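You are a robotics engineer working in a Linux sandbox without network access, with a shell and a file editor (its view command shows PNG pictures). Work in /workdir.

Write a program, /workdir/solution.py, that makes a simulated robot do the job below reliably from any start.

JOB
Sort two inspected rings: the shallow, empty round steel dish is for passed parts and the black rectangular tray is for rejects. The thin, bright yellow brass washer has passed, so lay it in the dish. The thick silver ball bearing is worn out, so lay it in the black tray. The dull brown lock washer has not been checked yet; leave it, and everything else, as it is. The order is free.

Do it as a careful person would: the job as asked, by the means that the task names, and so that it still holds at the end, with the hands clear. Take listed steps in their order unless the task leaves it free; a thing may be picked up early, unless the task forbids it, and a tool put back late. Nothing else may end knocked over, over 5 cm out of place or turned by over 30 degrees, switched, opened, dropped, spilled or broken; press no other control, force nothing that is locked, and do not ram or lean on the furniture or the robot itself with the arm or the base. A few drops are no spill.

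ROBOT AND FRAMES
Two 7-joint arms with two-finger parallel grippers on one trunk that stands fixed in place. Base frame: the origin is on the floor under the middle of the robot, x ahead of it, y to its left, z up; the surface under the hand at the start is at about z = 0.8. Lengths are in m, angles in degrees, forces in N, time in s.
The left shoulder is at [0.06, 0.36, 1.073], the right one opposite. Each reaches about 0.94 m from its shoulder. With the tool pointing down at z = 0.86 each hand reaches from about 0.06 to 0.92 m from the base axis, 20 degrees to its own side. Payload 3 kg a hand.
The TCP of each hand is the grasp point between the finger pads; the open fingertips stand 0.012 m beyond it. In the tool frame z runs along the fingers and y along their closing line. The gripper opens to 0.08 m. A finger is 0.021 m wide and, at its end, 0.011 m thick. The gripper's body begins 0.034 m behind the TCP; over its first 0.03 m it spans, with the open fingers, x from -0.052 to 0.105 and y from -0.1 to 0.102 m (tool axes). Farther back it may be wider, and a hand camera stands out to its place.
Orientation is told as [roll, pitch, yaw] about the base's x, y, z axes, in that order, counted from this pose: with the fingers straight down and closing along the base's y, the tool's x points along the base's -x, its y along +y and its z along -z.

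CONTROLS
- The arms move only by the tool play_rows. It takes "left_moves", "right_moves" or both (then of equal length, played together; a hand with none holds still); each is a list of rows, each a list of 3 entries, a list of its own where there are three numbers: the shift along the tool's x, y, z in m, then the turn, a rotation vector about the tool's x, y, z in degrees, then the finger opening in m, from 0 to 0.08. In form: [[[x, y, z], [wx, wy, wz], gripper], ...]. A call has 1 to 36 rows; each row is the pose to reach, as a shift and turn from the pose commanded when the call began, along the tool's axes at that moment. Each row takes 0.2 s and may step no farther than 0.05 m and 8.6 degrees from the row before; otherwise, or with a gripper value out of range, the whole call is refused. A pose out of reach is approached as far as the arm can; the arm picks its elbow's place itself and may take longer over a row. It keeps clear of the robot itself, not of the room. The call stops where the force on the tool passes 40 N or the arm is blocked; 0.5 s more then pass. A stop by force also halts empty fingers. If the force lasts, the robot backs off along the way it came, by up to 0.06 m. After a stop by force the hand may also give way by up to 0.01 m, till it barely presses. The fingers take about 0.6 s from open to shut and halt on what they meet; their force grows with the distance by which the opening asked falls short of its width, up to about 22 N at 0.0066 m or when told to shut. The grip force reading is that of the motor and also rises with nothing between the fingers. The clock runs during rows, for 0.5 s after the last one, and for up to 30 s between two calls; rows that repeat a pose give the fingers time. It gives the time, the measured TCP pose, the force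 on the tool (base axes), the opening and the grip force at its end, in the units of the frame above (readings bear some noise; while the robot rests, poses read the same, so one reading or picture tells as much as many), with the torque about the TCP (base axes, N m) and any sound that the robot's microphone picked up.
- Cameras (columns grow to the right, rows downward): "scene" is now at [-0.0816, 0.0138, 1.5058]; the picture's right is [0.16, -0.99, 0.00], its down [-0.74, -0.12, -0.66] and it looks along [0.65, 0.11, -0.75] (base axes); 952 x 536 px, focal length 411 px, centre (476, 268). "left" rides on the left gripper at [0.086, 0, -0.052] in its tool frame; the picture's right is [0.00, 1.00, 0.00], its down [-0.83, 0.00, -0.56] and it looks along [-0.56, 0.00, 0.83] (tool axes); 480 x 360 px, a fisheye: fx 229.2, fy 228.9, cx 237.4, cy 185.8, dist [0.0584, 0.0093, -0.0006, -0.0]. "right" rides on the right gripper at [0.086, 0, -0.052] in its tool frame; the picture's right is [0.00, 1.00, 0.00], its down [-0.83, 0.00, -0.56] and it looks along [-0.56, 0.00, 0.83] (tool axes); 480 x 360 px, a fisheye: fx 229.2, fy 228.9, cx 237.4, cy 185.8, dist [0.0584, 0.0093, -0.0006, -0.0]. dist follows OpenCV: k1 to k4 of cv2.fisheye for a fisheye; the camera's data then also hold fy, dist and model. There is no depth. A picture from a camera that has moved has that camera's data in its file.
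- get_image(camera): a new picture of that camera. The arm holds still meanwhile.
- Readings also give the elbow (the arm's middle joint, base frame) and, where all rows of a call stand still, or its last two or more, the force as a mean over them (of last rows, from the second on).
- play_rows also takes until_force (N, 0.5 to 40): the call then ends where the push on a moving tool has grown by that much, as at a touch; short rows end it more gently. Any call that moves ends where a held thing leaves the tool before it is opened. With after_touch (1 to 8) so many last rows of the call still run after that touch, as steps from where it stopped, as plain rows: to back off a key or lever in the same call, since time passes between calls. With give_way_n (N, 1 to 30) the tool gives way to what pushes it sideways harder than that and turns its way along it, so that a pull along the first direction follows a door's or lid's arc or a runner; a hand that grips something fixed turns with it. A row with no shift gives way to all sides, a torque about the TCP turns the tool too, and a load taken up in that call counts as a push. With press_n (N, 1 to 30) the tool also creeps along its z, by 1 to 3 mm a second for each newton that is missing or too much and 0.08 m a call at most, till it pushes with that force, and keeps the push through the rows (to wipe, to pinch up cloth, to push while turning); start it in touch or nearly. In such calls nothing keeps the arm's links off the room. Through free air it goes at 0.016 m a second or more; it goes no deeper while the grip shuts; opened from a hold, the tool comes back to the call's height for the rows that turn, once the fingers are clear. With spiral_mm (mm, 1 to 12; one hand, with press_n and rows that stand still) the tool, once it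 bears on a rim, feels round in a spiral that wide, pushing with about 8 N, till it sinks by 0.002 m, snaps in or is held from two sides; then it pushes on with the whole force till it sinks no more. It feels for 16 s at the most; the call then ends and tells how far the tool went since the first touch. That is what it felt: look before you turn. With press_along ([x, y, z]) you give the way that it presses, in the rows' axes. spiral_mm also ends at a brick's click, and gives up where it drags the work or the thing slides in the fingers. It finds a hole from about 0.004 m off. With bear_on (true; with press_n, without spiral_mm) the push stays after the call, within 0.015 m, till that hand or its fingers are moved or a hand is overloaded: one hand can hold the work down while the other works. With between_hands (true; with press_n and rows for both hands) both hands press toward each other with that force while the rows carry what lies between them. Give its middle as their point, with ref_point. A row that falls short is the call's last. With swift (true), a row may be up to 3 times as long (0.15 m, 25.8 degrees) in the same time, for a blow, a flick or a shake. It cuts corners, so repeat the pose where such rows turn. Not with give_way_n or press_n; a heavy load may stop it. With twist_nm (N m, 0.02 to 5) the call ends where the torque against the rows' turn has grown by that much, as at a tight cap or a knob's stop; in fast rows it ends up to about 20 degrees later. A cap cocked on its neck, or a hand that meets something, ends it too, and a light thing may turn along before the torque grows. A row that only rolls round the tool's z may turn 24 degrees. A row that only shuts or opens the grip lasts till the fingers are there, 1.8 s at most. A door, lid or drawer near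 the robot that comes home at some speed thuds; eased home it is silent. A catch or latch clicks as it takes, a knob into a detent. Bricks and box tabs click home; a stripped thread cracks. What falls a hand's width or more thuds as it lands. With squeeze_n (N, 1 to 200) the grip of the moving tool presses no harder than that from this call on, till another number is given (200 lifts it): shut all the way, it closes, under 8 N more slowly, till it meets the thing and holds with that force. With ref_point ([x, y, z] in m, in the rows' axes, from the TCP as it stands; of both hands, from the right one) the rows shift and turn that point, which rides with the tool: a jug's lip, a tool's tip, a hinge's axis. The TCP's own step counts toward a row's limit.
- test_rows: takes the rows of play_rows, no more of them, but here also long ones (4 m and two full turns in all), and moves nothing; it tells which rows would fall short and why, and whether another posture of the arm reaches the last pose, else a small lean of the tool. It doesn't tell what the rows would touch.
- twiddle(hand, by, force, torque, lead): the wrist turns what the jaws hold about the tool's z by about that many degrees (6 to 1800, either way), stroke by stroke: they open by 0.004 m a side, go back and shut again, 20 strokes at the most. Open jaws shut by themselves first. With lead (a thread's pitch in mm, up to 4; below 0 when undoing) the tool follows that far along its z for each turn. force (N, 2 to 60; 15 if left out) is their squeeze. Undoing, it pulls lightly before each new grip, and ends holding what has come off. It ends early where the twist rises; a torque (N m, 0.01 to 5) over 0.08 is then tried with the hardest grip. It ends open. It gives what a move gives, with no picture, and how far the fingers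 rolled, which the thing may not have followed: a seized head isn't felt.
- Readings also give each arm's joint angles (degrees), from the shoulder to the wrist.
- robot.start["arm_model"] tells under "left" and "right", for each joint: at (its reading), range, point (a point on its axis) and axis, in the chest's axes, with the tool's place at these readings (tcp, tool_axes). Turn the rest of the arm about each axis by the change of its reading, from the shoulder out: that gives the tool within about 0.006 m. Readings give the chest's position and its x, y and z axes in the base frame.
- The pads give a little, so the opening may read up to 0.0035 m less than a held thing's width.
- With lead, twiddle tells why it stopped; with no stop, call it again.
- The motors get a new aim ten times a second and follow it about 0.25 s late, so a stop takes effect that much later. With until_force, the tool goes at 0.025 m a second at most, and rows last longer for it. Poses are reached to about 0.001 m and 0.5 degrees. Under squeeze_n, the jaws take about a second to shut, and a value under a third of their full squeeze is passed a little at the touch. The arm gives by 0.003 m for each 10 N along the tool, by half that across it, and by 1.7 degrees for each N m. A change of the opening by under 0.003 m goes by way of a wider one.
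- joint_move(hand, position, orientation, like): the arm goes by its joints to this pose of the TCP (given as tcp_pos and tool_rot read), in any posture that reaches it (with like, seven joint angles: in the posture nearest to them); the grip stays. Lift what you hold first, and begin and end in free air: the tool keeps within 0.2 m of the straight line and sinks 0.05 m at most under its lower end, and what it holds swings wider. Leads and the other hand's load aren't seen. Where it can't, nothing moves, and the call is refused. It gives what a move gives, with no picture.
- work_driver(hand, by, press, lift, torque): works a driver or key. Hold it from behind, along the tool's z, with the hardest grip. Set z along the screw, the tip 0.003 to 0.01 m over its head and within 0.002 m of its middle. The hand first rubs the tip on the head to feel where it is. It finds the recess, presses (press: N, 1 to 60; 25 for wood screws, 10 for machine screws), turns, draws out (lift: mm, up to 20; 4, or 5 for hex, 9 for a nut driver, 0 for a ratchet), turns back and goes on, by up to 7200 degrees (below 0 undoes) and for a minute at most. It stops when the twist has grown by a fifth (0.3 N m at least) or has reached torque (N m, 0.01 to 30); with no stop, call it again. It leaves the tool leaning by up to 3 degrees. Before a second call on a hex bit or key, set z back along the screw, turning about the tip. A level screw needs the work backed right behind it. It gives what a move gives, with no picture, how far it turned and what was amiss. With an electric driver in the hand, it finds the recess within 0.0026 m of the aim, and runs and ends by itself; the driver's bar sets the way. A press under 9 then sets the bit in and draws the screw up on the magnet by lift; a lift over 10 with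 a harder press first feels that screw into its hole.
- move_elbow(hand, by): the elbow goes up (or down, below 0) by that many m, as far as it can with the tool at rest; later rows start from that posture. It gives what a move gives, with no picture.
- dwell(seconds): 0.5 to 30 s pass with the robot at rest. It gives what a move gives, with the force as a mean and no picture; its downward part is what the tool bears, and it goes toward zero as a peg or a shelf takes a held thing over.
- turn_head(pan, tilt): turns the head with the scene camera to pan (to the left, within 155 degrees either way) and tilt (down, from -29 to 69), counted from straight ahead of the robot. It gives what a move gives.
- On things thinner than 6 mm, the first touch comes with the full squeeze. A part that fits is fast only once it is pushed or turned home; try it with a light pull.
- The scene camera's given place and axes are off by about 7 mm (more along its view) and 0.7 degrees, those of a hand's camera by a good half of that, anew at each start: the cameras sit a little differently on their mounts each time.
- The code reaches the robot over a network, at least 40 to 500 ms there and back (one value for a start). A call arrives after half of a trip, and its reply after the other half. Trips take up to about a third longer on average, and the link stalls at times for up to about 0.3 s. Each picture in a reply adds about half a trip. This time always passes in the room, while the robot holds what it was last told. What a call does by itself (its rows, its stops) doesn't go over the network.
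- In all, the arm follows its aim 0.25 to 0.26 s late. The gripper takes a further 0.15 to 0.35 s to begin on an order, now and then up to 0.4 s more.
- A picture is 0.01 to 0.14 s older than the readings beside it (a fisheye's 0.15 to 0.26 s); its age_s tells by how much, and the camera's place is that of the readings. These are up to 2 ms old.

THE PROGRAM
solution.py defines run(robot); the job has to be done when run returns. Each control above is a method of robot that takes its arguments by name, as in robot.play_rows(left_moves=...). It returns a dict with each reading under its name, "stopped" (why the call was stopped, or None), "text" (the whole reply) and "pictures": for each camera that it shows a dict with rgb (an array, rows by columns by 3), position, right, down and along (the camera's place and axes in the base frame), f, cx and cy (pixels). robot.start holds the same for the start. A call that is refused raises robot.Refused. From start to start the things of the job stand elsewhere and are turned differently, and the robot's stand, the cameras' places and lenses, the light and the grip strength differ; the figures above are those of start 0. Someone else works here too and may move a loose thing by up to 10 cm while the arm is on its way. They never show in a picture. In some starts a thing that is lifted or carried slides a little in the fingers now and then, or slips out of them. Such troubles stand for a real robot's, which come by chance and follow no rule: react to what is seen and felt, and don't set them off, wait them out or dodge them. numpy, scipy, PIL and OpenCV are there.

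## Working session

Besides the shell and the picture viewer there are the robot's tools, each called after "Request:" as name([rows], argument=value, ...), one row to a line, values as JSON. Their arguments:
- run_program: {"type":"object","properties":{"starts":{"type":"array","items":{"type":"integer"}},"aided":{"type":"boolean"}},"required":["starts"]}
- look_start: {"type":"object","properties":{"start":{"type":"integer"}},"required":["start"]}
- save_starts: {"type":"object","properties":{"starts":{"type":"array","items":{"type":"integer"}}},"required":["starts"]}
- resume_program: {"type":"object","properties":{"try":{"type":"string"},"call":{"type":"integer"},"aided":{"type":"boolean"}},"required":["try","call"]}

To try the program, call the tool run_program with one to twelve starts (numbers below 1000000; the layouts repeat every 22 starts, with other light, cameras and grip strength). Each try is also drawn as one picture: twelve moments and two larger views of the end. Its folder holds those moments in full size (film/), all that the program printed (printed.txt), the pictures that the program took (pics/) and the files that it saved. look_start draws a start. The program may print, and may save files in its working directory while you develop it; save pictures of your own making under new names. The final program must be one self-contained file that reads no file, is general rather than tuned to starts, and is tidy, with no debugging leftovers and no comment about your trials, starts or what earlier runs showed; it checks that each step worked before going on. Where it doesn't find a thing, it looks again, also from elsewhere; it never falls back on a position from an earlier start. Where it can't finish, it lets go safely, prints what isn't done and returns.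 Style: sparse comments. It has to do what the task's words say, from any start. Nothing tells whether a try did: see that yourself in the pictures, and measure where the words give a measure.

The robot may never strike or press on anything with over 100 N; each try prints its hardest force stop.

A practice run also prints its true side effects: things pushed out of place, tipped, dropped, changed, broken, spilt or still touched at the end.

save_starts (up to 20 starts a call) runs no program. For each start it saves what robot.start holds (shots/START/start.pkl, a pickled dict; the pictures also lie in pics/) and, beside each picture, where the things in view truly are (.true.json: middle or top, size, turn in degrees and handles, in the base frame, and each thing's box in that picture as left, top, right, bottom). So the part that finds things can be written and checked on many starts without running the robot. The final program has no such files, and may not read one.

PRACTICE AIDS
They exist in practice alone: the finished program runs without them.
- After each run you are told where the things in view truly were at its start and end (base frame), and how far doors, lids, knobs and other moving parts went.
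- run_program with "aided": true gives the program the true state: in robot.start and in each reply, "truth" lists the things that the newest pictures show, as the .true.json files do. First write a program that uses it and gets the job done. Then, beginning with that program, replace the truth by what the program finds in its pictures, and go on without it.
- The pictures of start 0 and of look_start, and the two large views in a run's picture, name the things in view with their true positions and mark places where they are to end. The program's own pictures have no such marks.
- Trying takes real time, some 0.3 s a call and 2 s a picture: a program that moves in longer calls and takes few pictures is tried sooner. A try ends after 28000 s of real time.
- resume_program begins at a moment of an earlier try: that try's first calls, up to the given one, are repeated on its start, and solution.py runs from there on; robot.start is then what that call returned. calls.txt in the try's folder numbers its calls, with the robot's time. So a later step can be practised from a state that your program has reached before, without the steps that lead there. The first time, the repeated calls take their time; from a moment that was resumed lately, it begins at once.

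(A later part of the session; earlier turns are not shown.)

```bash
cd /workdir; cat dev/spy.py
```

```text
# ======================= dev only
import builtins, pickle, time, traceback
_f = open('out.txt', 'w')
def log(*a): builtins.print(*a, file=_f, flush=True)
def print(*a): log('##', *a); builtins.print(*a)
np.set_printoptions(precision=4, suppress=True, linewidth=200)
class Spy:
    def __init__(s, r):
        s.r = r; s.start = r.start; s.Refused = r.Refused; s.known = {}; s.last = r.start; s.log = []; s.note(r.start); s.n = 0
    def note(s, L):
        for t in L.get('truth', []):
            c = t.get('centre', t.get('top')); n = t['name'] + ('_top' if 'top' in t else '')
            if any(k in n for k in ('bolt', 'race', 'chip')): continue
            if n in s.known:
                o = s.known[n].get('centre', s.known[n].get('top'))
                if np.linalg.norm(np.array(o) - c) > .003: log('      TRUE', n, o, '->', c, 'tilt', t.get('tilt'))
            s.known[n] = t
    def __getattr__(s, name):
        def call(**kw):
            L = getattr(s.r, name)(**kw); s.n += 1
            if 'clock' in L: s.last = L
            if name == 'play_rows':
                for h in ('left', 'right'):
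                    if h + '_moves' in kw:
                        log('  %d t%.1f' % (s.n, L['clock']), h, len(kw[h + '_moves']), 'uf' if 'until_force' in kw else '', L[h + '_tcp_pos'], L[h + '_tool_rot'], 'w', L[h + '_width'], (L['stopped'] or '')[:95])
                if 'sound' in L: log('  SOUND', L['sound'])
            s.note(L)
            if name == 'get_image':
                c = kw['camera']; p = dict(L['pictures'][c]); p['png'] = cv2.imencode('.png', p.pop('rgb'))[1].tobytes()
                log('  %d pic' % s.n, c, len(s.log))
                s.log.append(dict(tag=traceback.extract_stack()[-3].name, cam=c, pic=p, known=dict(s.known), truth=L.get('truth'), read={k: v for k, v in s.last.items() if k.startswith(('left_', 'right_', 'clock'))}))
            return L
        return call
def _trace(cls, name, show):
    f = getattr(cls, name)
    def g(*a, **k):
        t = time.process_time(); r = f(*a, **k); log('   >', name, show(a, r), '%.1fs' % (time.process_time() - t)); return r
    setattr(cls, name, g)
def _true(ring):
    t = SPY.known.get('brass washer' if ring is WASHER else 'worn ball bearing'); return np.array(t['centre'][:2]) if t else np.full(2, np.nan)
_trace(Job, 'sight', lambda a, r: (a[1].name, r and r.place, r and np.round(1e3 * (r.place - _true(a[1])), 1)))
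_trace(Arm, 'calibrate', lambda a, r: (len(a[1]), 'CALERR', np.round(1e3 * (r - _true(a[2])), 1), np.round(1e3 * a[0].mount, 1)))
_trace(Job, 'grasp', lambda a, r: (a[2].name, round(r[0]), r[1]) if r[1] is not None else (a[2].name, None))
_trace(Job, 'release', lambda a, r: (a[2].name, round(r[0]), r[1]) if r[1] is not None else (a[2].name, None))
_trace(Job, 'recheck', lambda a, r: (a[0].vessels[a[1]].name, a[0].vessels[a[1]].middle, r))
_trace(Job, 'leads', lambda a, r: r[:3])
_trace(Job, 'still_home', lambda a, r: r)
_trace(Job, 'neighbours', lambda a, r: ([x[:, :2].mean(0) for x in r[0]], len(r[1])))
_trace(Job, 'survey', lambda a, r: [v and v.middle for v in a[0].vessels.values()])
_run = run
def run(robot):
    global SPY
    SPY = Spy(robot)
    try: _run(SPY)
    finally: pickle.dump(SPY.log, open('log.pkl', 'wb'))
```

```bash
cd /workdir; cat runs/007_start59/out.txt | cut -c1-200
```

```text
  1 t1.9 left 6  [0.6355, 0.2901, 1.0901] [0.0, 0.0, 0.0] w 0.08 
  1 t1.9 right 6  [0.5455, -0.242, 1.1304] [0.0, 0.0, 0.0] w 0.0801 
  2 t4.3 left 9  [0.6005, 0.17, 1.0899] [0.0, 0.0, 0.0] w 0.08 
  2 t4.3 right 9  [0.5996, -0.1701, 1.0896] [0.0, 0.0, 0.0] w 0.0801 
  3 pic left 0
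  4 pic right 1
  5 t8.2 left 13  [0.34, 0.1699, 1.0899] [0.0, 0.0, 0.0] w 0.08 
  5 t8.2 right 13  [0.341, -0.1698, 1.0898] [0.0, 0.0, 0.0] w 0.0801 
  6 pic left 2
  7 pic right 3
  8 t13.1 left 18  [0.3001, 0.6006, 1.0898] [0.0, 0.2, 29.9] w 0.08 
  8 t13.1 right 18  [0.2998, -0.5998, 1.09] [-0.1, 0.2, -29.8] w 0.0801 
  10 pic scene 4
   > survey [array([ 0.844, -0.15 ]), array([0.737, 0.214])] 8.6s
   > leads [array([ 0.6694, -0.0684]), array([0.5714, 0.5234]), array([0.5176, 0.5974])] 2.9s
   > grasp ('left', 0, array([  0.6694,  -0.0684,   0.812 , -50.1047,   0.    ,  -0.    ])) 0.1s
   > release ('left', None) 0.2s
   > grasp ('right', 0, array([ 0.6694, -0.0684,  0.812 , 40.5659,  0.    ,  0.    ])) 0.1s
   > release ('right', 11, array([ 0.842 , -0.1505,  0.8187, 29.9928,  9.6596,  2.587 ])) 0.1s
  11 t31.9 right 25  [0.6721, -0.0696, 0.9213] [-0.1, 0.0, 40.2] w 0.0801 
  12 pic right 5
   > sight ('brass washer', array([ 0.677 , -0.0654]), array([ 4. , -3.4])) 0.3s
   > recheck ('steel dish', array([ 0.85, -0.14]), False) 0.1s
   > grasp ('left', 0, array([  0.677 ,  -0.0654,   0.812 , -49.5829,   0.    ,  -0.    ])) 0.0s
   > release ('left', None) 0.1s
   > grasp ('right', 0, array([ 0.677 , -0.0654,  0.812 , 40.5179,  0.    ,  0.    ])) 0.0s
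   > release ('right', 11, array([ 0.848 , -0.1406,  0.8187, 30.5591,  9.6335,  2.6823])) 0.1s
  13 t36.3 right 14  [0.6765, -0.0659, 0.9208] [0.2, 0.1, -19.5] w 0.0801 
  14 pic right 6
   > sight ('brass washer', array([ 0.672 , -0.0658]), array([-1. , -3.8])) 0.2s
   > calibrate (2, 'CALERR', array([1.2, 0.6]), array([4.8, 0.4, 0.3])) 0.0s
   > recheck ('steel dish', array([ 0.844, -0.142]), False) 0.1s
   > neighbours ([], 213) 0.6s
   > grasp ('right', 35, array([ 0.6742, -0.0614,  0.812 , 55.9198,  0.    ,  0.    ])) 0.1s
  15 t41.5 right 16  [0.6742, -0.0614, 0.8891] [-0.3, 0.1, 56.2] w 0.0352 
  16 t44.5 right 12 uf [0.6742, -0.0611, 0.8425] [-0.3, 0.1, 56.2] w 0.0352 
      TRUE brass washer [0.673, -0.062, 0.801] -> [0.63, 0.01, 0.801] tilt 0
  17 pic right 7
   > sight ('brass washer', None, None) 0.1s
   > sight ('brass washer', array([0.6316, 0.004 ]), array([ 1.6, -6. ])) 0.2s
## Trying again: the brass washer is no longer seen under the hand.
   > grasp ('left', 13, array([ 0.6316,  0.004 ,  0.812 , 58.0824,  0.    ,  0.    ])) 0.1s
   > release ('left', None) 0.1s
   > grasp ('right', 2, array([ 0.6316,  0.004 ,  0.812 , 62.4808,  0.    ,  0.    ])) 0.0s
   > release ('right', 13, array([ 0.842 , -0.1426,  0.8187, 30.5368,  9.6346,  2.6786])) 0.1s
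  18 t47.8 right 9  [0.6735, -0.0612, 0.9202] [-0.3, 0.1, 56.2] w 0.0799 
  19 t50.1 right 8  [0.6326, 0.0037, 0.9197] [0.1, -0.1, 47.5] w 0.0799 
  20 pic right 8
   > sight ('brass washer', array([0.6306, 0.0106]), array([0.6, 0.6])) 0.3s
   > grasp ('left', 22, array([ 0.629 ,  0.008 ,  0.812 , 58.5169,  0.    ,  0.    ])) 0.2s
   > release ('left', None) 0.1s
   > grasp ('right', 2, array([ 0.6306,  0.0106,  0.812 , 62.9948,  0.    ,  0.    ])) 0.1s
   > release ('right', 13, array([ 0.842 , -0.1426,  0.8187, 30.5368,  9.6346,  2.6786])) 0.1s
  21 t54.6 right 14  [0.6305, 0.0108, 0.9202] [-0.2, -0.1, -12.3] w 0.0799 
  22 pic right 9
   > sight ('brass washer', array([0.631 , 0.0096]), array([ 1. , -0.4])) 0.3s
   > calibrate (2, 'CALERR', array([-0.1, -0.3]), array([ 4.7, -0.5,  0.2])) 0.0s
   > recheck ('black tray', array([0.743, 0.211]), False) 1.1s
   > neighbours ([], 285) 0.7s
   > grasp ('right', 20, array([  0.629 ,   0.0126,   0.812 , 107.964 ,  -0.    ,   0.    ])) 0.1s
  23 t62.4 right 23  [0.629, 0.0119, 0.8899] [-0.1, -0.1, 108.3] w 0.0351 
  24 t65.4 right 12 uf [0.6291, 0.0126, 0.842] [-0.1, -0.1, 108.3] w 0.0351 
  25 pic right 10
   > sight ('brass washer', array([0.6299, 0.0077]), array([-0.1, -2.3])) 0.0s
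   > calibrate (3, 'CALERR', array([ 0.2, -0.8]), array([ 4.2, -0. , -2.6])) 0.0s
  26 t67.6 right 6  [0.629, 0.0125, 0.8419] [-0.1, -0.1, 107.8] w 0.0351 
  27 t69.5 right 6 uf [0.629, 0.0124, 0.8258] [-0.1, -0.1, 107.8] w 0.0351 
  28 t71.3 right 6  [0.6289, 0.0122, 0.8246] [-0.1, -0.1, 107.8] w 0.0351 
  29 t75.8 right 26 uf [0.629, 0.0119, 0.812] [-0.1, -0.1, 107.8] w 0.0351 stopped in row 19 (right hand): the force on the tool changed by as much as was asked; the comm
  30 t77.9 right 4  [0.629, 0.0119, 0.812] [-0.1, -0.1, 107.8] w 0.0174 
  31 t80.4 right 9  [0.629, 0.0115, 0.89] [-0.1, -0.1, 107.7] w 0.0174 
      TRUE brass washer [0.63, 0.01, 0.801] -> [0.63, 0.01, 0.879] tilt 0
   > release ('right', 16, array([ 0.842 , -0.1426,  0.8187, 30.5368,  9.6346,  2.6786])) 0.1s
  32 t84.7 right 18  [0.8433, -0.141, 0.8895] [-3.0, -9.4, 31.2] w 0.0174 
      TRUE brass washer [0.63, 0.01, 0.879] -> [0.843, -0.142, 0.878] tilt 10
  33 pic right 11
   > recheck ('steel dish', array([ 0.854, -0.142]), False) 0.1s
   > release ('right', 10, array([ 0.852 , -0.1426,  0.8187, 30.3504,  9.6432,  2.6472])) 0.1s
  34 t87.1 right 6  [0.8515, -0.1432, 0.8901] [-2.6, -9.7, 30.7] w 0.0174 
      TRUE brass washer [0.843, -0.142, 0.878] -> [0.852, -0.144, 0.879] tilt 10
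  35 t91.8 right 20 uf [0.8516, -0.143, 0.8314] [-2.6, -9.7, 30.7] w 0.0174 
      TRUE brass washer [0.852, -0.144, 0.879] -> [0.852, -0.144, 0.82] tilt 10
  36 t96.3 right 26 uf [0.8518, -0.1425, 0.8181] [-2.6, -9.6, 30.7] w 0.0174 stopped in row 19 (right hand): the force on the tool changed by as much as was asked; the comm
      TRUE brass washer [0.852, -0.144, 0.82] -> [0.852, -0.143, 0.807] tilt 10
  37 t98.1 right 4  [0.8518, -0.1425, 0.8183] [-2.6, -9.6, 30.2] w 0.0285 
      TRUE brass washer [0.852, -0.143, 0.807] -> [0.851, -0.141, 0.805] tilt 0
  38 t101.0 right 11  [0.8525, -0.1427, 0.9193] [-2.6, -9.6, 30.2] w 0.0285 
  39 t103.0 right 6  [0.8515, -0.143, 0.9208] [-2.6, -11.5, 30.6] w 0.0799 
  40 pic right 12
   > sight ('brass washer', array([ 0.8518, -0.1409]), array([0.8, 0.1])) 0.3s
   > recheck ('steel dish', array([ 0.852, -0.14 ]), False) 0.1s
   > leads [array([ 0.553, -0.077]), array([ 0.887, -0.137]), array([ 0.968, -0.244])] 3.5s
   > grasp ('left', 0, array([  0.553 ,  -0.077 ,   0.812 , -56.5517,   0.    ,  -0.    ])) 0.0s
   > release ('left', 12, array([  0.713 ,   0.196 ,   0.816 , -44.0966,   0.    ,  -0.    ])) 0.1s
   > grasp ('right', 0, array([ 0.553 , -0.077 ,  0.812 , 44.8498,  0.    ,  0.    ])) 0.0s
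   > release ('right', 50, array([  0.6515,   0.2096,   0.8205, 163.9095,   7.2044,   6.9352])) 1.5s
  41 t112.9 right 17  [0.4807, -0.2567, 1.0045] [1.9, -5.8, 0.3] w 0.0799 
  42 t117.0 right 17  [0.2994, -0.5989, 1.0913] [-0.3, 0.1, -29.7] w 0.0799 
  43 t123.1 left 27  [0.5538, -0.0771, 0.9202] [-0.1, -0.2, -56.4] w 0.08 
  44 pic left 13
   > sight ('ball bearing', array([ 0.555 , -0.0714]), array([-2. , -0.4])) 0.3s
   > grasp ('left', 0, array([  0.555 ,  -0.0714,   0.812 , -56.0702,   0.    ,  -0.    ])) 0.0s
   > release ('left', 12, array([  0.713 ,   0.196 ,   0.816 , -44.0966,   0.    ,  -0.    ])) 0.1s
   > grasp ('right', 0, array([ 0.555 , -0.0714,  0.812 , 45.2359,  0.    ,  0.    ])) 0.0s
   > release ('right', 50, array([  0.6515,   0.2096,   0.8205, 163.9095,   7.2044,   6.9352])) 1.4s
  45 t128.7 left 14  [0.5544, -0.0704, 0.9205] [0.0, 0.0, 3.6] w 0.08 
  46 pic left 14
   > sight ('ball bearing', array([ 0.5566, -0.0728]), array([-0.4, -1.8])) 0.3s
   > calibrate (2, 'CALERR', array([-0. ,  0.2]), array([2. , 0.5, 0.1])) 0.0s
   > neighbours ([], 222) 0.6s
   > grasp ('left', 2, array([  0.557 ,  -0.0708,   0.812 , -40.9162,   0.    ,  -0.    ])) 0.0s
  47 t132.9 left 12  [0.5575, -0.0712, 0.8897] [0.3, 0.2, -40.5] w 0.048 
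  48 t136.0 left 12 uf [0.5572, -0.071, 0.8414] [0.3, 0.3, -40.5] w 0.048 
  49 pic left 15
   > sight ('ball bearing', array([ 0.56  , -0.0732]), array([ 3. , -2.2])) 0.1s
   > calibrate (3, 'CALERR', array([-0.3,  0.1]), array([ 1.6, -0.6,  6.8])) 0.0s
  50 t138.2 left 6  [0.5572, -0.071, 0.8418] [-0.1, -0.1, -41.0] w 0.048 
  51 t140.0 left 6 uf [0.557, -0.0723, 0.8256] [-0.1, -0.1, -41.0] w 0.048 
  52 t141.9 left 6  [0.5569, -0.0709, 0.8246] [-0.1, -0.1, -41.0] w 0.048 
  53 t146.4 left 26 uf [0.5565, -0.07, 0.8123] [-0.1, -0.1, -41.0] w 0.048 stopped in row 19 (left hand): the force on the tool changed by as much as was asked; the comma
  54 t148.3 left 4  [0.5565, -0.0699, 0.8122] [-0.1, -0.1, -41.0] w 0.0302 
  55 t150.8 left 9  [0.5563, -0.0694, 0.8898] [-0.1, -0.1, -41.0] w 0.0302 
      TRUE worn ball bearing [0.557, -0.071, 0.805] -> [0.557, -0.07, 0.883] tilt 0
   > release ('left', 11, array([  0.713 ,   0.196 ,   0.816 , -44.0966,   0.    ,  -0.    ])) 0.1s
  56 t155.6 left 20  [0.7133, 0.1953, 0.8899] [0.1, 0.3, -43.8] w 0.0302 
      TRUE worn ball bearing [0.557, -0.07, 0.883] -> [0.714, 0.195, 0.883] tilt 1
  57 pic left 16
   > recheck ('black tray', array([0.743, 0.211]), False) 1.0s
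   > release ('left', 22, array([  0.698 ,   0.211 ,   0.816 , -58.1438,   0.    ,  -0.    ])) 0.3s
  58 t159.4 left 8  [0.6981, 0.2109, 0.8903] [0.1, -0.2, -58.4] w 0.0302 
      TRUE worn ball bearing [0.714, 0.194, 0.883] -> [0.699, 0.21, 0.883] tilt 0
  59 t164.2 left 21 uf [0.6978, 0.2104, 0.8277] [0.2, -0.2, -58.3] w 0.0302 
      TRUE worn ball bearing [0.699, 0.21, 0.883] -> [0.698, 0.209, 0.82] tilt 0
  60 t168.6 left 25 uf [0.6984, 0.2106, 0.816] [0.1, -0.2, -58.3] w 0.0302 stopped in row 18 (left hand): the force on the tool changed by as much as was asked; the comma
      TRUE worn ball bearing [0.698, 0.209, 0.82] -> [0.699, 0.21, 0.809] tilt 0
  61 t170.5 left 4  [0.6983, 0.2107, 0.816] [0.1, -0.2, -58.3] w 0.0423 
  62 t173.4 left 11  [0.6982, 0.211, 0.9197] [0.1, -0.2, -58.3] w 0.0423 
  63 t176.1 left 10  [0.6995, 0.2104, 0.9199] [-0.2, 0.1, -28.2] w 0.0798 
  64 pic left 17
   > sight ('ball bearing', array([0.699 , 0.2102]), array([-1. ,  0.2])) 0.3s
   > recheck ('black tray', array([0.74 , 0.217]), False) 1.1s
  65 t182.9 left 22  [0.2997, 0.6007, 1.0899] [-0.1, -0.2, 29.7] w 0.0798 
  66 t184.8 left 6  [0.2999, 0.6006, 1.0898] [-0.1, -0.2, 29.7] w 0.0798 
  66 t184.8 right 6  [0.2996, -0.5988, 1.0913] [-0.3, 0.1, -29.7] w 0.0799 
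  67 t189.8 left 22  [0.7011, 0.202, 1.089] [0.1, -0.1, 0.1] w 0.0798 
  67 t189.8 right 22  [0.7002, -0.1998, 1.0908] [0.0, 0.0, 0.0] w 0.0799 
  68 pic left 18
  69 pic right 19
  70 t193.3 left 11  [0.4997, 0.1997, 1.0912] [-0.3, 0.2, -29.8] w 0.0798 
  70 t193.3 right 11  [0.5, -0.2002, 1.0895] [-0.2, 0.2, 29.7] w 0.0799 
  71 pic left 20
  72 pic right 21
  73 t196.9 left 12  [0.4207, 0.3995, 1.0899] [-0.2, -0.1, -0.5] w 0.0798 
  73 t196.9 right 12  [0.4205, -0.4005, 1.0887] [0.5, -0.1, 0.5] w 0.0799 
  74 pic left 22
  75 pic right 23
  76 t200.6 left 12  [0.2992, 0.5998, 1.0905] [0.3, -0.4, 30.1] w 0.0798 
  76 t200.6 right 12  [0.2989, -0.6002, 1.0906] [0.1, -0.3, -30.2] w 0.0799 
  78 pic scene 24
   > survey [array([ 0.846, -0.142]), array([0.734, 0.214])] 8.3s
   > still_home True 0.1s
   > still_home True 0.1s
## Done: the brass washer lies in the steel dish and the ball bearing in the black tray.
```

```bash
cd /workdir; grep -v "^  [0-9]* t" runs/007_start57/out.txt | cut -c1-200; echo; grep -v "^  [0-9]* t" runs/007_start58/out.txt | cut -c1-200; ls runs/007_start57 runs/007_start57/film
```

```text
  3 pic left 0
  4 pic right 1
  6 pic left 2
  7 pic right 3
  10 pic scene 4
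   > survey [array([ 0.788, -0.172]), array([0.698, 0.196])] 8.7s
   > leads [array([ 0.6106, -0.1134]), array([0.528 , 0.5926]), array([0.576, 0.515])] 3.0s
   > grasp ('left', 0, array([  0.6106,  -0.1134,   0.812 , -55.6937,   0.    ,  -0.    ])) 0.0s
   > release ('left', 154, array([   0.7565,   -0.1489,    0.8193, -216.1619,   20.1838,  -14.7517])) 0.2s
   > grasp ('right', 0, array([ 0.6106, -0.1134,  0.812 , 39.1303,  0.    ,  0.    ])) 0.0s
   > release ('right', 2, array([ 0.788 , -0.172 ,  0.816 , 44.4817,  0.    ,  0.    ])) 0.0s
  12 pic right 5
   > sight ('brass washer', array([ 0.608 , -0.1144]), array([ 2. , -0.4])) 0.3s
   > recheck ('steel dish', array([ 0.788, -0.17 ]), False) 0.1s
   > grasp ('left', 0, array([  0.608 ,  -0.1144,   0.812 , -55.8877,   0.    ,  -0.    ])) 0.0s
   > release ('left', 155, array([   0.7564,   -0.147 ,    0.8193, -216.0592,   20.2102,  -14.7155])) 0.2s
   > grasp ('right', 0, array([ 0.608 , -0.1144,  0.812 , 39.1446,  0.    ,  0.    ])) 0.0s
   > release ('right', 2, array([ 0.788 , -0.17  ,  0.816 , 44.6292,  0.    ,  0.    ])) 0.0s
  14 pic right 6
   > sight ('brass washer', array([ 0.6056, -0.116 ]), array([-0.4, -2. ])) 0.3s
   > calibrate (2, 'CALERR', array([-0.5,  0.8]), array([ 2.5, -1. , -0.1])) 0.0s
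   > recheck ('steel dish', array([ 0.784, -0.168]), False) 0.1s
   > neighbours ([array([ 0.5465, -0.0706]), array([ 0.5471, -0.0708])], 460) 0.5s
   > grasp ('right', 33, array([ 0.6055, -0.1132,  0.812 , 84.3497,  0.    ,  0.    ])) 0.0s
  17 pic right 7
   > sight ('brass washer', array([ 0.6045, -0.1152]), array([-1.5, -1.2])) 0.1s
   > calibrate (3, 'CALERR', array([-0.6,  0.2]), array([ 2. , -0.6, -3.7])) 0.0s
      TRUE brass washer [0.606, -0.114, 0.801] -> [0.605, -0.113, 0.878] tilt 0
   > release ('right', 4, array([ 0.784 , -0.168 ,  0.816 , 29.8545,  0.    ,  0.    ])) 0.0s
      TRUE brass washer [0.605, -0.113, 0.878] -> [0.785, -0.167, 0.88] tilt 0
  25 pic right 8
   > recheck ('steel dish', array([ 0.784, -0.17 ]), False) 0.1s
   > release ('right', 3, array([ 0.784 , -0.17  ,  0.816 , 14.7065,  0.    ,  0.    ])) 0.0s
      TRUE brass washer [0.785, -0.167, 0.88] -> [0.784, -0.17, 0.878] tilt 0
      TRUE brass washer [0.784, -0.17, 0.878] -> [0.784, -0.171, 0.818] tilt 0
      TRUE brass washer [0.784, -0.171, 0.818] -> [0.784, -0.171, 0.805] tilt 0
  32 pic right 9
   > sight ('brass washer', array([ 0.7843, -0.1715]), array([0.3, 0.5])) 0.3s
   > recheck ('steel dish', array([ 0.786, -0.17 ]), False) 0.1s
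   > leads [array([ 0.5514, -0.0706]), array([ 0.838, -0.085]), array([ 0.9024, -0.4946])] 3.8s
   > grasp ('left', 0, array([  0.5514,  -0.0706,   0.812 , -56.233 ,   0.    ,  -0.    ])) 0.0s
   > release ('left', 12, array([  0.6683,   0.1805,   0.816 , -46.4458,   0.    ,  -0.    ])) 0.1s
   > grasp ('right', 0, array([ 0.5514, -0.0706,  0.812 , 45.5002,  0.    ,  0.    ])) 0.0s
   > release ('right', 22, array([ 0.6525,  0.1795,  0.8169, 42.3251,  3.6967,  3.3667])) 0.4s
  34 pic right 10
   > sight ('ball bearing', array([ 0.5458, -0.0702]), array([-0.2,  0.8])) 0.3s
   > grasp ('left', 0, array([  0.5458,  -0.0702,   0.812 , -56.5323,   0.    ,  -0.    ])) 0.0s
   > release ('left', 12, array([  0.6683,   0.1805,   0.816 , -46.4458,   0.    ,  -0.    ])) 0.1s
   > grasp ('right', 0, array([ 0.5458, -0.0702,  0.812 , 45.823 ,  0.    ,  0.    ])) 0.0s
   > release ('right', 22, array([ 0.6525,  0.1795,  0.8169, 42.3251,  3.6967,  3.3667])) 0.4s
  36 pic right 11
   > sight ('ball bearing', array([ 0.5462, -0.0706]), array([0.2, 0.4])) 0.3s
   > calibrate (2, 'CALERR', array([-0.3,  0.3]), array([ 1.8, -1. , -3.7])) 0.0s
   > neighbours ([], 4) 0.6s
   > grasp ('right', 0, array([ 0.5457, -0.0707,  0.812 , 45.7838,  0.    ,  0.    ])) 0.0s
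  39 pic right 12
   > sight ('ball bearing', array([ 0.5457, -0.0693]), array([-0.3,  1.7])) 0.1s
   > calibrate (3, 'CALERR', array([-0.9,  0.2]), array([ 1.6, -1.7, -2.3])) 0.0s
      TRUE worn ball bearing [0.545, -0.07, 0.805] -> [0.59, -0.111, 0.804] tilt 180
## Trying again: the ball bearing slipped out of the fingers.
   > grasp ('left', 0, array([  0.5452,  -0.0704,   0.812 , -56.5807,   0.    ,  -0.    ])) 0.0s
   > release ('left', 13, array([  0.6683,   0.1805,   0.816 , -46.4458,   0.    ,  -0.    ])) 0.1s
   > grasp ('right', 0, array([ 0.5452, -0.0704,  0.812 , 45.8368,  0.    ,  0.    ])) 0.0s
   > release ('right', 22, array([ 0.6525,  0.1795,  0.8169, 42.3251,  3.6967,  3.3667])) 0.3s
  48 pic right 13
   > sight ('ball bearing', array([ 0.5892, -0.1114]), array([-0.8, -0.4])) 0.3s
   > grasp ('left', 0, array([  0.5892,  -0.1114,   0.812 , -56.6993,   0.    ,  -0.    ])) 0.0s
   > release ('left', 13, array([  0.6683,   0.1805,   0.816 , -46.4458,   0.    ,  -0.    ])) 0.1s
   > grasp ('right', 0, array([ 0.5892, -0.1114,  0.812 , 40.1667,  0.    ,  0.    ])) 0.0s
   > release ('right', 22, array([ 0.6525,  0.1795,  0.8169, 42.3251,  3.6967,  3.3667])) 0.4s
  50 pic right 14
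   > sight ('ball bearing', array([ 0.5892, -0.111 ]), array([-0.8,  0. ])) 0.3s
   > calibrate (2, 'CALERR', array([-0.4, -0.2]), array([ 1.5, -1.3, -2.1])) 0.0s
   > recheck ('steel dish', array([ 0.788, -0.172]), False) 0.1s
   > neighbours ([], 208) 0.7s
   > grasp ('right', 7, array([ 0.5896, -0.1112,  0.812 , 85.1674,  0.    ,  0.    ])) 0.1s
  53 pic right 15
   > sight ('ball bearing', array([ 0.5896, -0.1116]), array([-0.4, -0.6])) 0.1s
   > calibrate (3, 'CALERR', array([-0.2, -0.3]), array([ 1.4, -1.1, -2.4])) 0.0s
      TRUE worn ball bearing [0.591, -0.111, 0.805] -> [0.591, -0.112, 0.877] tilt 179
   > release ('right', 25, array([ 0.6525,  0.1795,  0.8169, 42.3251,  3.6967,  3.3667])) 0.4s
      TRUE worn ball bearing [0.591, -0.112, 0.877] -> [0.654, 0.181, 0.878] tilt 175
  61 pic right 16
   > recheck ('black tray', array([0.698, 0.196]), False) 1.0s
   > release ('right', 36, array([  0.607 ,   0.2087,   0.8183, -13.8833,   3.466 ,   3.6038])) 1.5s
      TRUE worn ball bearing [0.654, 0.181, 0.878] -> [0.608, 0.211, 0.877] tilt 175
      TRUE worn ball bearing [0.608, 0.211, 0.877] -> [0.608, 0.209, 0.815] tilt 175
      TRUE worn ball bearing [0.608, 0.209, 0.815] -> [0.608, 0.209, 0.81] tilt 175
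  68 pic right 17
   > sight ('ball bearing', array([0.6088, 0.209 ]), array([-0.2,  0. ])) 0.3s
   > recheck ('black tray', array([0.698, 0.196]), False) 0.8s
  73 pic left 18
  74 pic right 19
  76 pic left 20
  77 pic right 21
  79 pic left 22
  80 pic right 23
  83 pic scene 24
   > survey [array([ 0.788, -0.17 ]), array([0.695, 0.196])] 9.7s
   > still_home True 0.1s
   > still_home True 0.3s
## Done: the brass washer lies in the steel dish and the ball bearing in the black tray.

  3 pic left 0
  4 pic right 1
  6 pic left 2
  7 pic right 3
  10 pic scene 4
   > survey [array([ 0.694, -0.162]), array([0.731, 0.166])] 8.8s
   > leads [array([ 0.5426, -0.2504]), array([0.512, 0.555]), array([0.569 , 0.4774])] 2.9s
   > grasp ('left', 0, array([  0.5426,  -0.2504,   0.812 , -66.6773,   0.    ,  -0.    ])) 0.1s
   > release ('left', 11, array([  0.6924,  -0.1607,   0.8187, -54.4741,   7.7191,  -6.3573])) 0.1s
   > grasp ('right', 0, array([ 0.5426, -0.2504,  0.812 , 27.7832,  0.    ,  0.    ])) 0.1s
   > release ('right', 0, array([ 0.694 , -0.162 ,  0.816 , 32.3346,  0.    ,  0.    ])) 0.0s
  12 pic right 5
   > sight ('brass washer', array([ 0.5486, -0.25  ]), array([-1.4, -2. ])) 0.2s
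   > recheck ('steel dish', array([ 0.694, -0.166]), False) 0.1s
   > grasp ('left', 0, array([  0.5486,  -0.25  ,   0.812 , -66.314 ,   0.    ,  -0.    ])) 0.0s
   > release ('left', 11, array([  0.6924,  -0.1647,   0.8187, -54.6888,   7.6952,  -6.3862])) 0.0s
   > grasp ('right', 0, array([ 0.5486, -0.25  ,  0.812 , 27.676 ,  0.    ,  0.    ])) 0.0s
   > release ('right', 0, array([ 0.694 , -0.166 ,  0.816 , 32.0047,  0.    ,  0.    ])) 0.0s
  14 pic right 6
   > sight ('brass washer', array([ 0.548 , -0.2484]), array([-2. , -0.4])) 0.3s
   > calibrate (2, 'CALERR', array([-0.3, -0.7]), array([0.7, 1.4, 0.2])) 0.0s
   > recheck ('steel dish', array([ 0.696, -0.164]), False) 0.1s
   > neighbours ([], 190) 0.7s
   > grasp ('right', 40, array([ 0.5497, -0.2487,  0.812 , 87.7956,  0.    ,  0.    ])) 0.1s
  17 pic right 7
   > sight ('brass washer', array([ 0.5503, -0.2511]), array([ 0.3, -3.1])) 0.1s
   > calibrate (3, 'CALERR', array([ 0.3, -0.9]), array([ 0.6,  2.4, -3. ])) 0.0s
      TRUE brass washer [0.55, -0.248, 0.801] -> [0.549, -0.248, 0.878] tilt 0
   > release ('right', 4, array([ 0.696, -0.164,  0.816, 32.119,  0.   ,  0.   ])) 0.0s
      TRUE brass washer [0.549, -0.248, 0.878] -> [0.697, -0.163, 0.881] tilt 0
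  25 pic right 8
   > recheck ('steel dish', array([ 0.7 , -0.16]), False) 0.1s
   > release ('right', 0, array([ 0.7  , -0.16 ,  0.816, 32.345,  0.   ,  0.   ])) 0.0s
      TRUE brass washer [0.697, -0.163, 0.881] -> [0.7, -0.161, 0.879] tilt 0
      TRUE brass washer [0.7, -0.161, 0.879] -> [0.7, -0.162, 0.818] tilt 0
      TRUE brass washer [0.7, -0.162, 0.818] -> [0.7, -0.161, 0.805] tilt 0
  32 pic right 9
   > sight ('brass washer', array([ 0.7014, -0.1619]), array([0.4, 0.1])) 0.2s
   > recheck ('steel dish', array([ 0.702, -0.16 ]), False) 0.1s
   > leads [array([0.3974, 0.0066]), array([0.751, 0.609]), array([ 0.9516, -0.301 ])] 3.6s
   > grasp ('left', 0, array([  0.3974,   0.0066,   0.812 , -61.3401,   0.    ,  -0.    ])) 0.0s
   > release ('left', 12, array([  0.7007,   0.1515,   0.816 , -48.032 ,   0.    ,  -0.    ])) 0.1s
   > grasp ('right', 0, array([ 0.3974,  0.0066,  0.812 , 62.3622,  0.    ,  0.    ])) 0.0s
   > release ('right', 22, array([ 0.6702,  0.1664,  0.8169, 40.7725,  3.7865,  3.2653])) 0.5s
  34 pic right 10
   > sight ('ball bearing', array([0.4044, 0.0066]), array([ 0.4, -0.4])) 0.3s
   > grasp ('left', 0, array([  0.4044,   0.0066,   0.812 , -60.7521,   0.    ,  -0.    ])) 0.0s
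   > release ('left', 12, array([  0.7007,   0.1515,   0.816 , -48.032 ,   0.    ,  -0.    ])) 0.1s
   > grasp ('right', 0, array([ 0.4044,  0.0066,  0.812 , 61.7756,  0.    ,  0.    ])) 0.0s
   > release ('right', 22, array([ 0.6702,  0.1664,  0.8169, 40.7725,  3.7865,  3.2653])) 0.5s
  36 pic right 11
   > sight ('ball bearing', array([0.405 , 0.0066]), array([ 1. , -0.4])) 0.3s
   > calibrate (2, 'CALERR', array([ 0.7, -0.9]), array([ 0.1,  2.1, -3.1])) 0.0s
   > neighbours ([], 386) 0.6s
   > grasp ('right', 26, array([ 0.4047,  0.0061,  0.812 , 91.7119, -0.    ,  0.    ])) 0.1s
  39 pic right 12
   > sight ('ball bearing', array([0.4051, 0.0055]), array([ 1.1, -1.5])) 0.1s
   > calibrate (3, 'CALERR', array([ 0.9, -0.8]), array([ 0.1,  2.5, -4.1])) 0.0s
      TRUE worn ball bearing [0.405, 0.007, 0.805] -> [0.404, 0.008, 0.882] tilt 0
   > release ('right', 24, array([ 0.6702,  0.1664,  0.8169, 40.7725,  3.7865,  3.2653])) 0.5s
      TRUE worn ball bearing [0.404, 0.008, 0.882] -> [0.672, 0.167, 0.881] tilt 5
  47 pic right 13
   > recheck ('black tray', array([0.74 , 0.169]), False) 1.0s
   > release ('right', 23, array([ 0.6351,  0.1727,  0.816 , 12.7997,  0.    ,  0.    ])) 0.6s
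      TRUE worn ball bearing [0.672, 0.167, 0.881] -> [0.637, 0.172, 0.882] tilt 0
      TRUE worn ball bearing [0.637, 0.172, 0.882] -> [0.637, 0.172, 0.821] tilt 0
      TRUE worn ball bearing [0.637, 0.172, 0.821] -> [0.637, 0.172, 0.809] tilt 0
  54 pic right 14
   > sight ('ball bearing', array([0.6379, 0.1721]), array([0.9, 0.1])) 0.3s
   > recheck ('black tray', array([0.74 , 0.163]), False) 1.0s
  59 pic left 15
  60 pic right 16
  62 pic left 17
  63 pic right 18
  65 pic left 19
  66 pic right 20
  69 pic scene 21
   > survey [array([ 0.696, -0.162]), array([0.734, 0.166])] 8.8s
   > still_home True 0.1s
   > still_home True 0.2s
## Done: the brass washer lies in the steel dish and the ball bearing in the black tray.
runs/007_start57:
calls.txt
film
film.png
log.pkl
out.txt
pics
printed.txt
solution.py

runs/007_start57/film:
00_0s.png
01_13s.png
02_41s.png
03_54s.png
04_69s.png
05_80s.png
06_102s.png
07_117s.png
08_137s.png
09_157s.png
10_193s.png
11_201s.png
```

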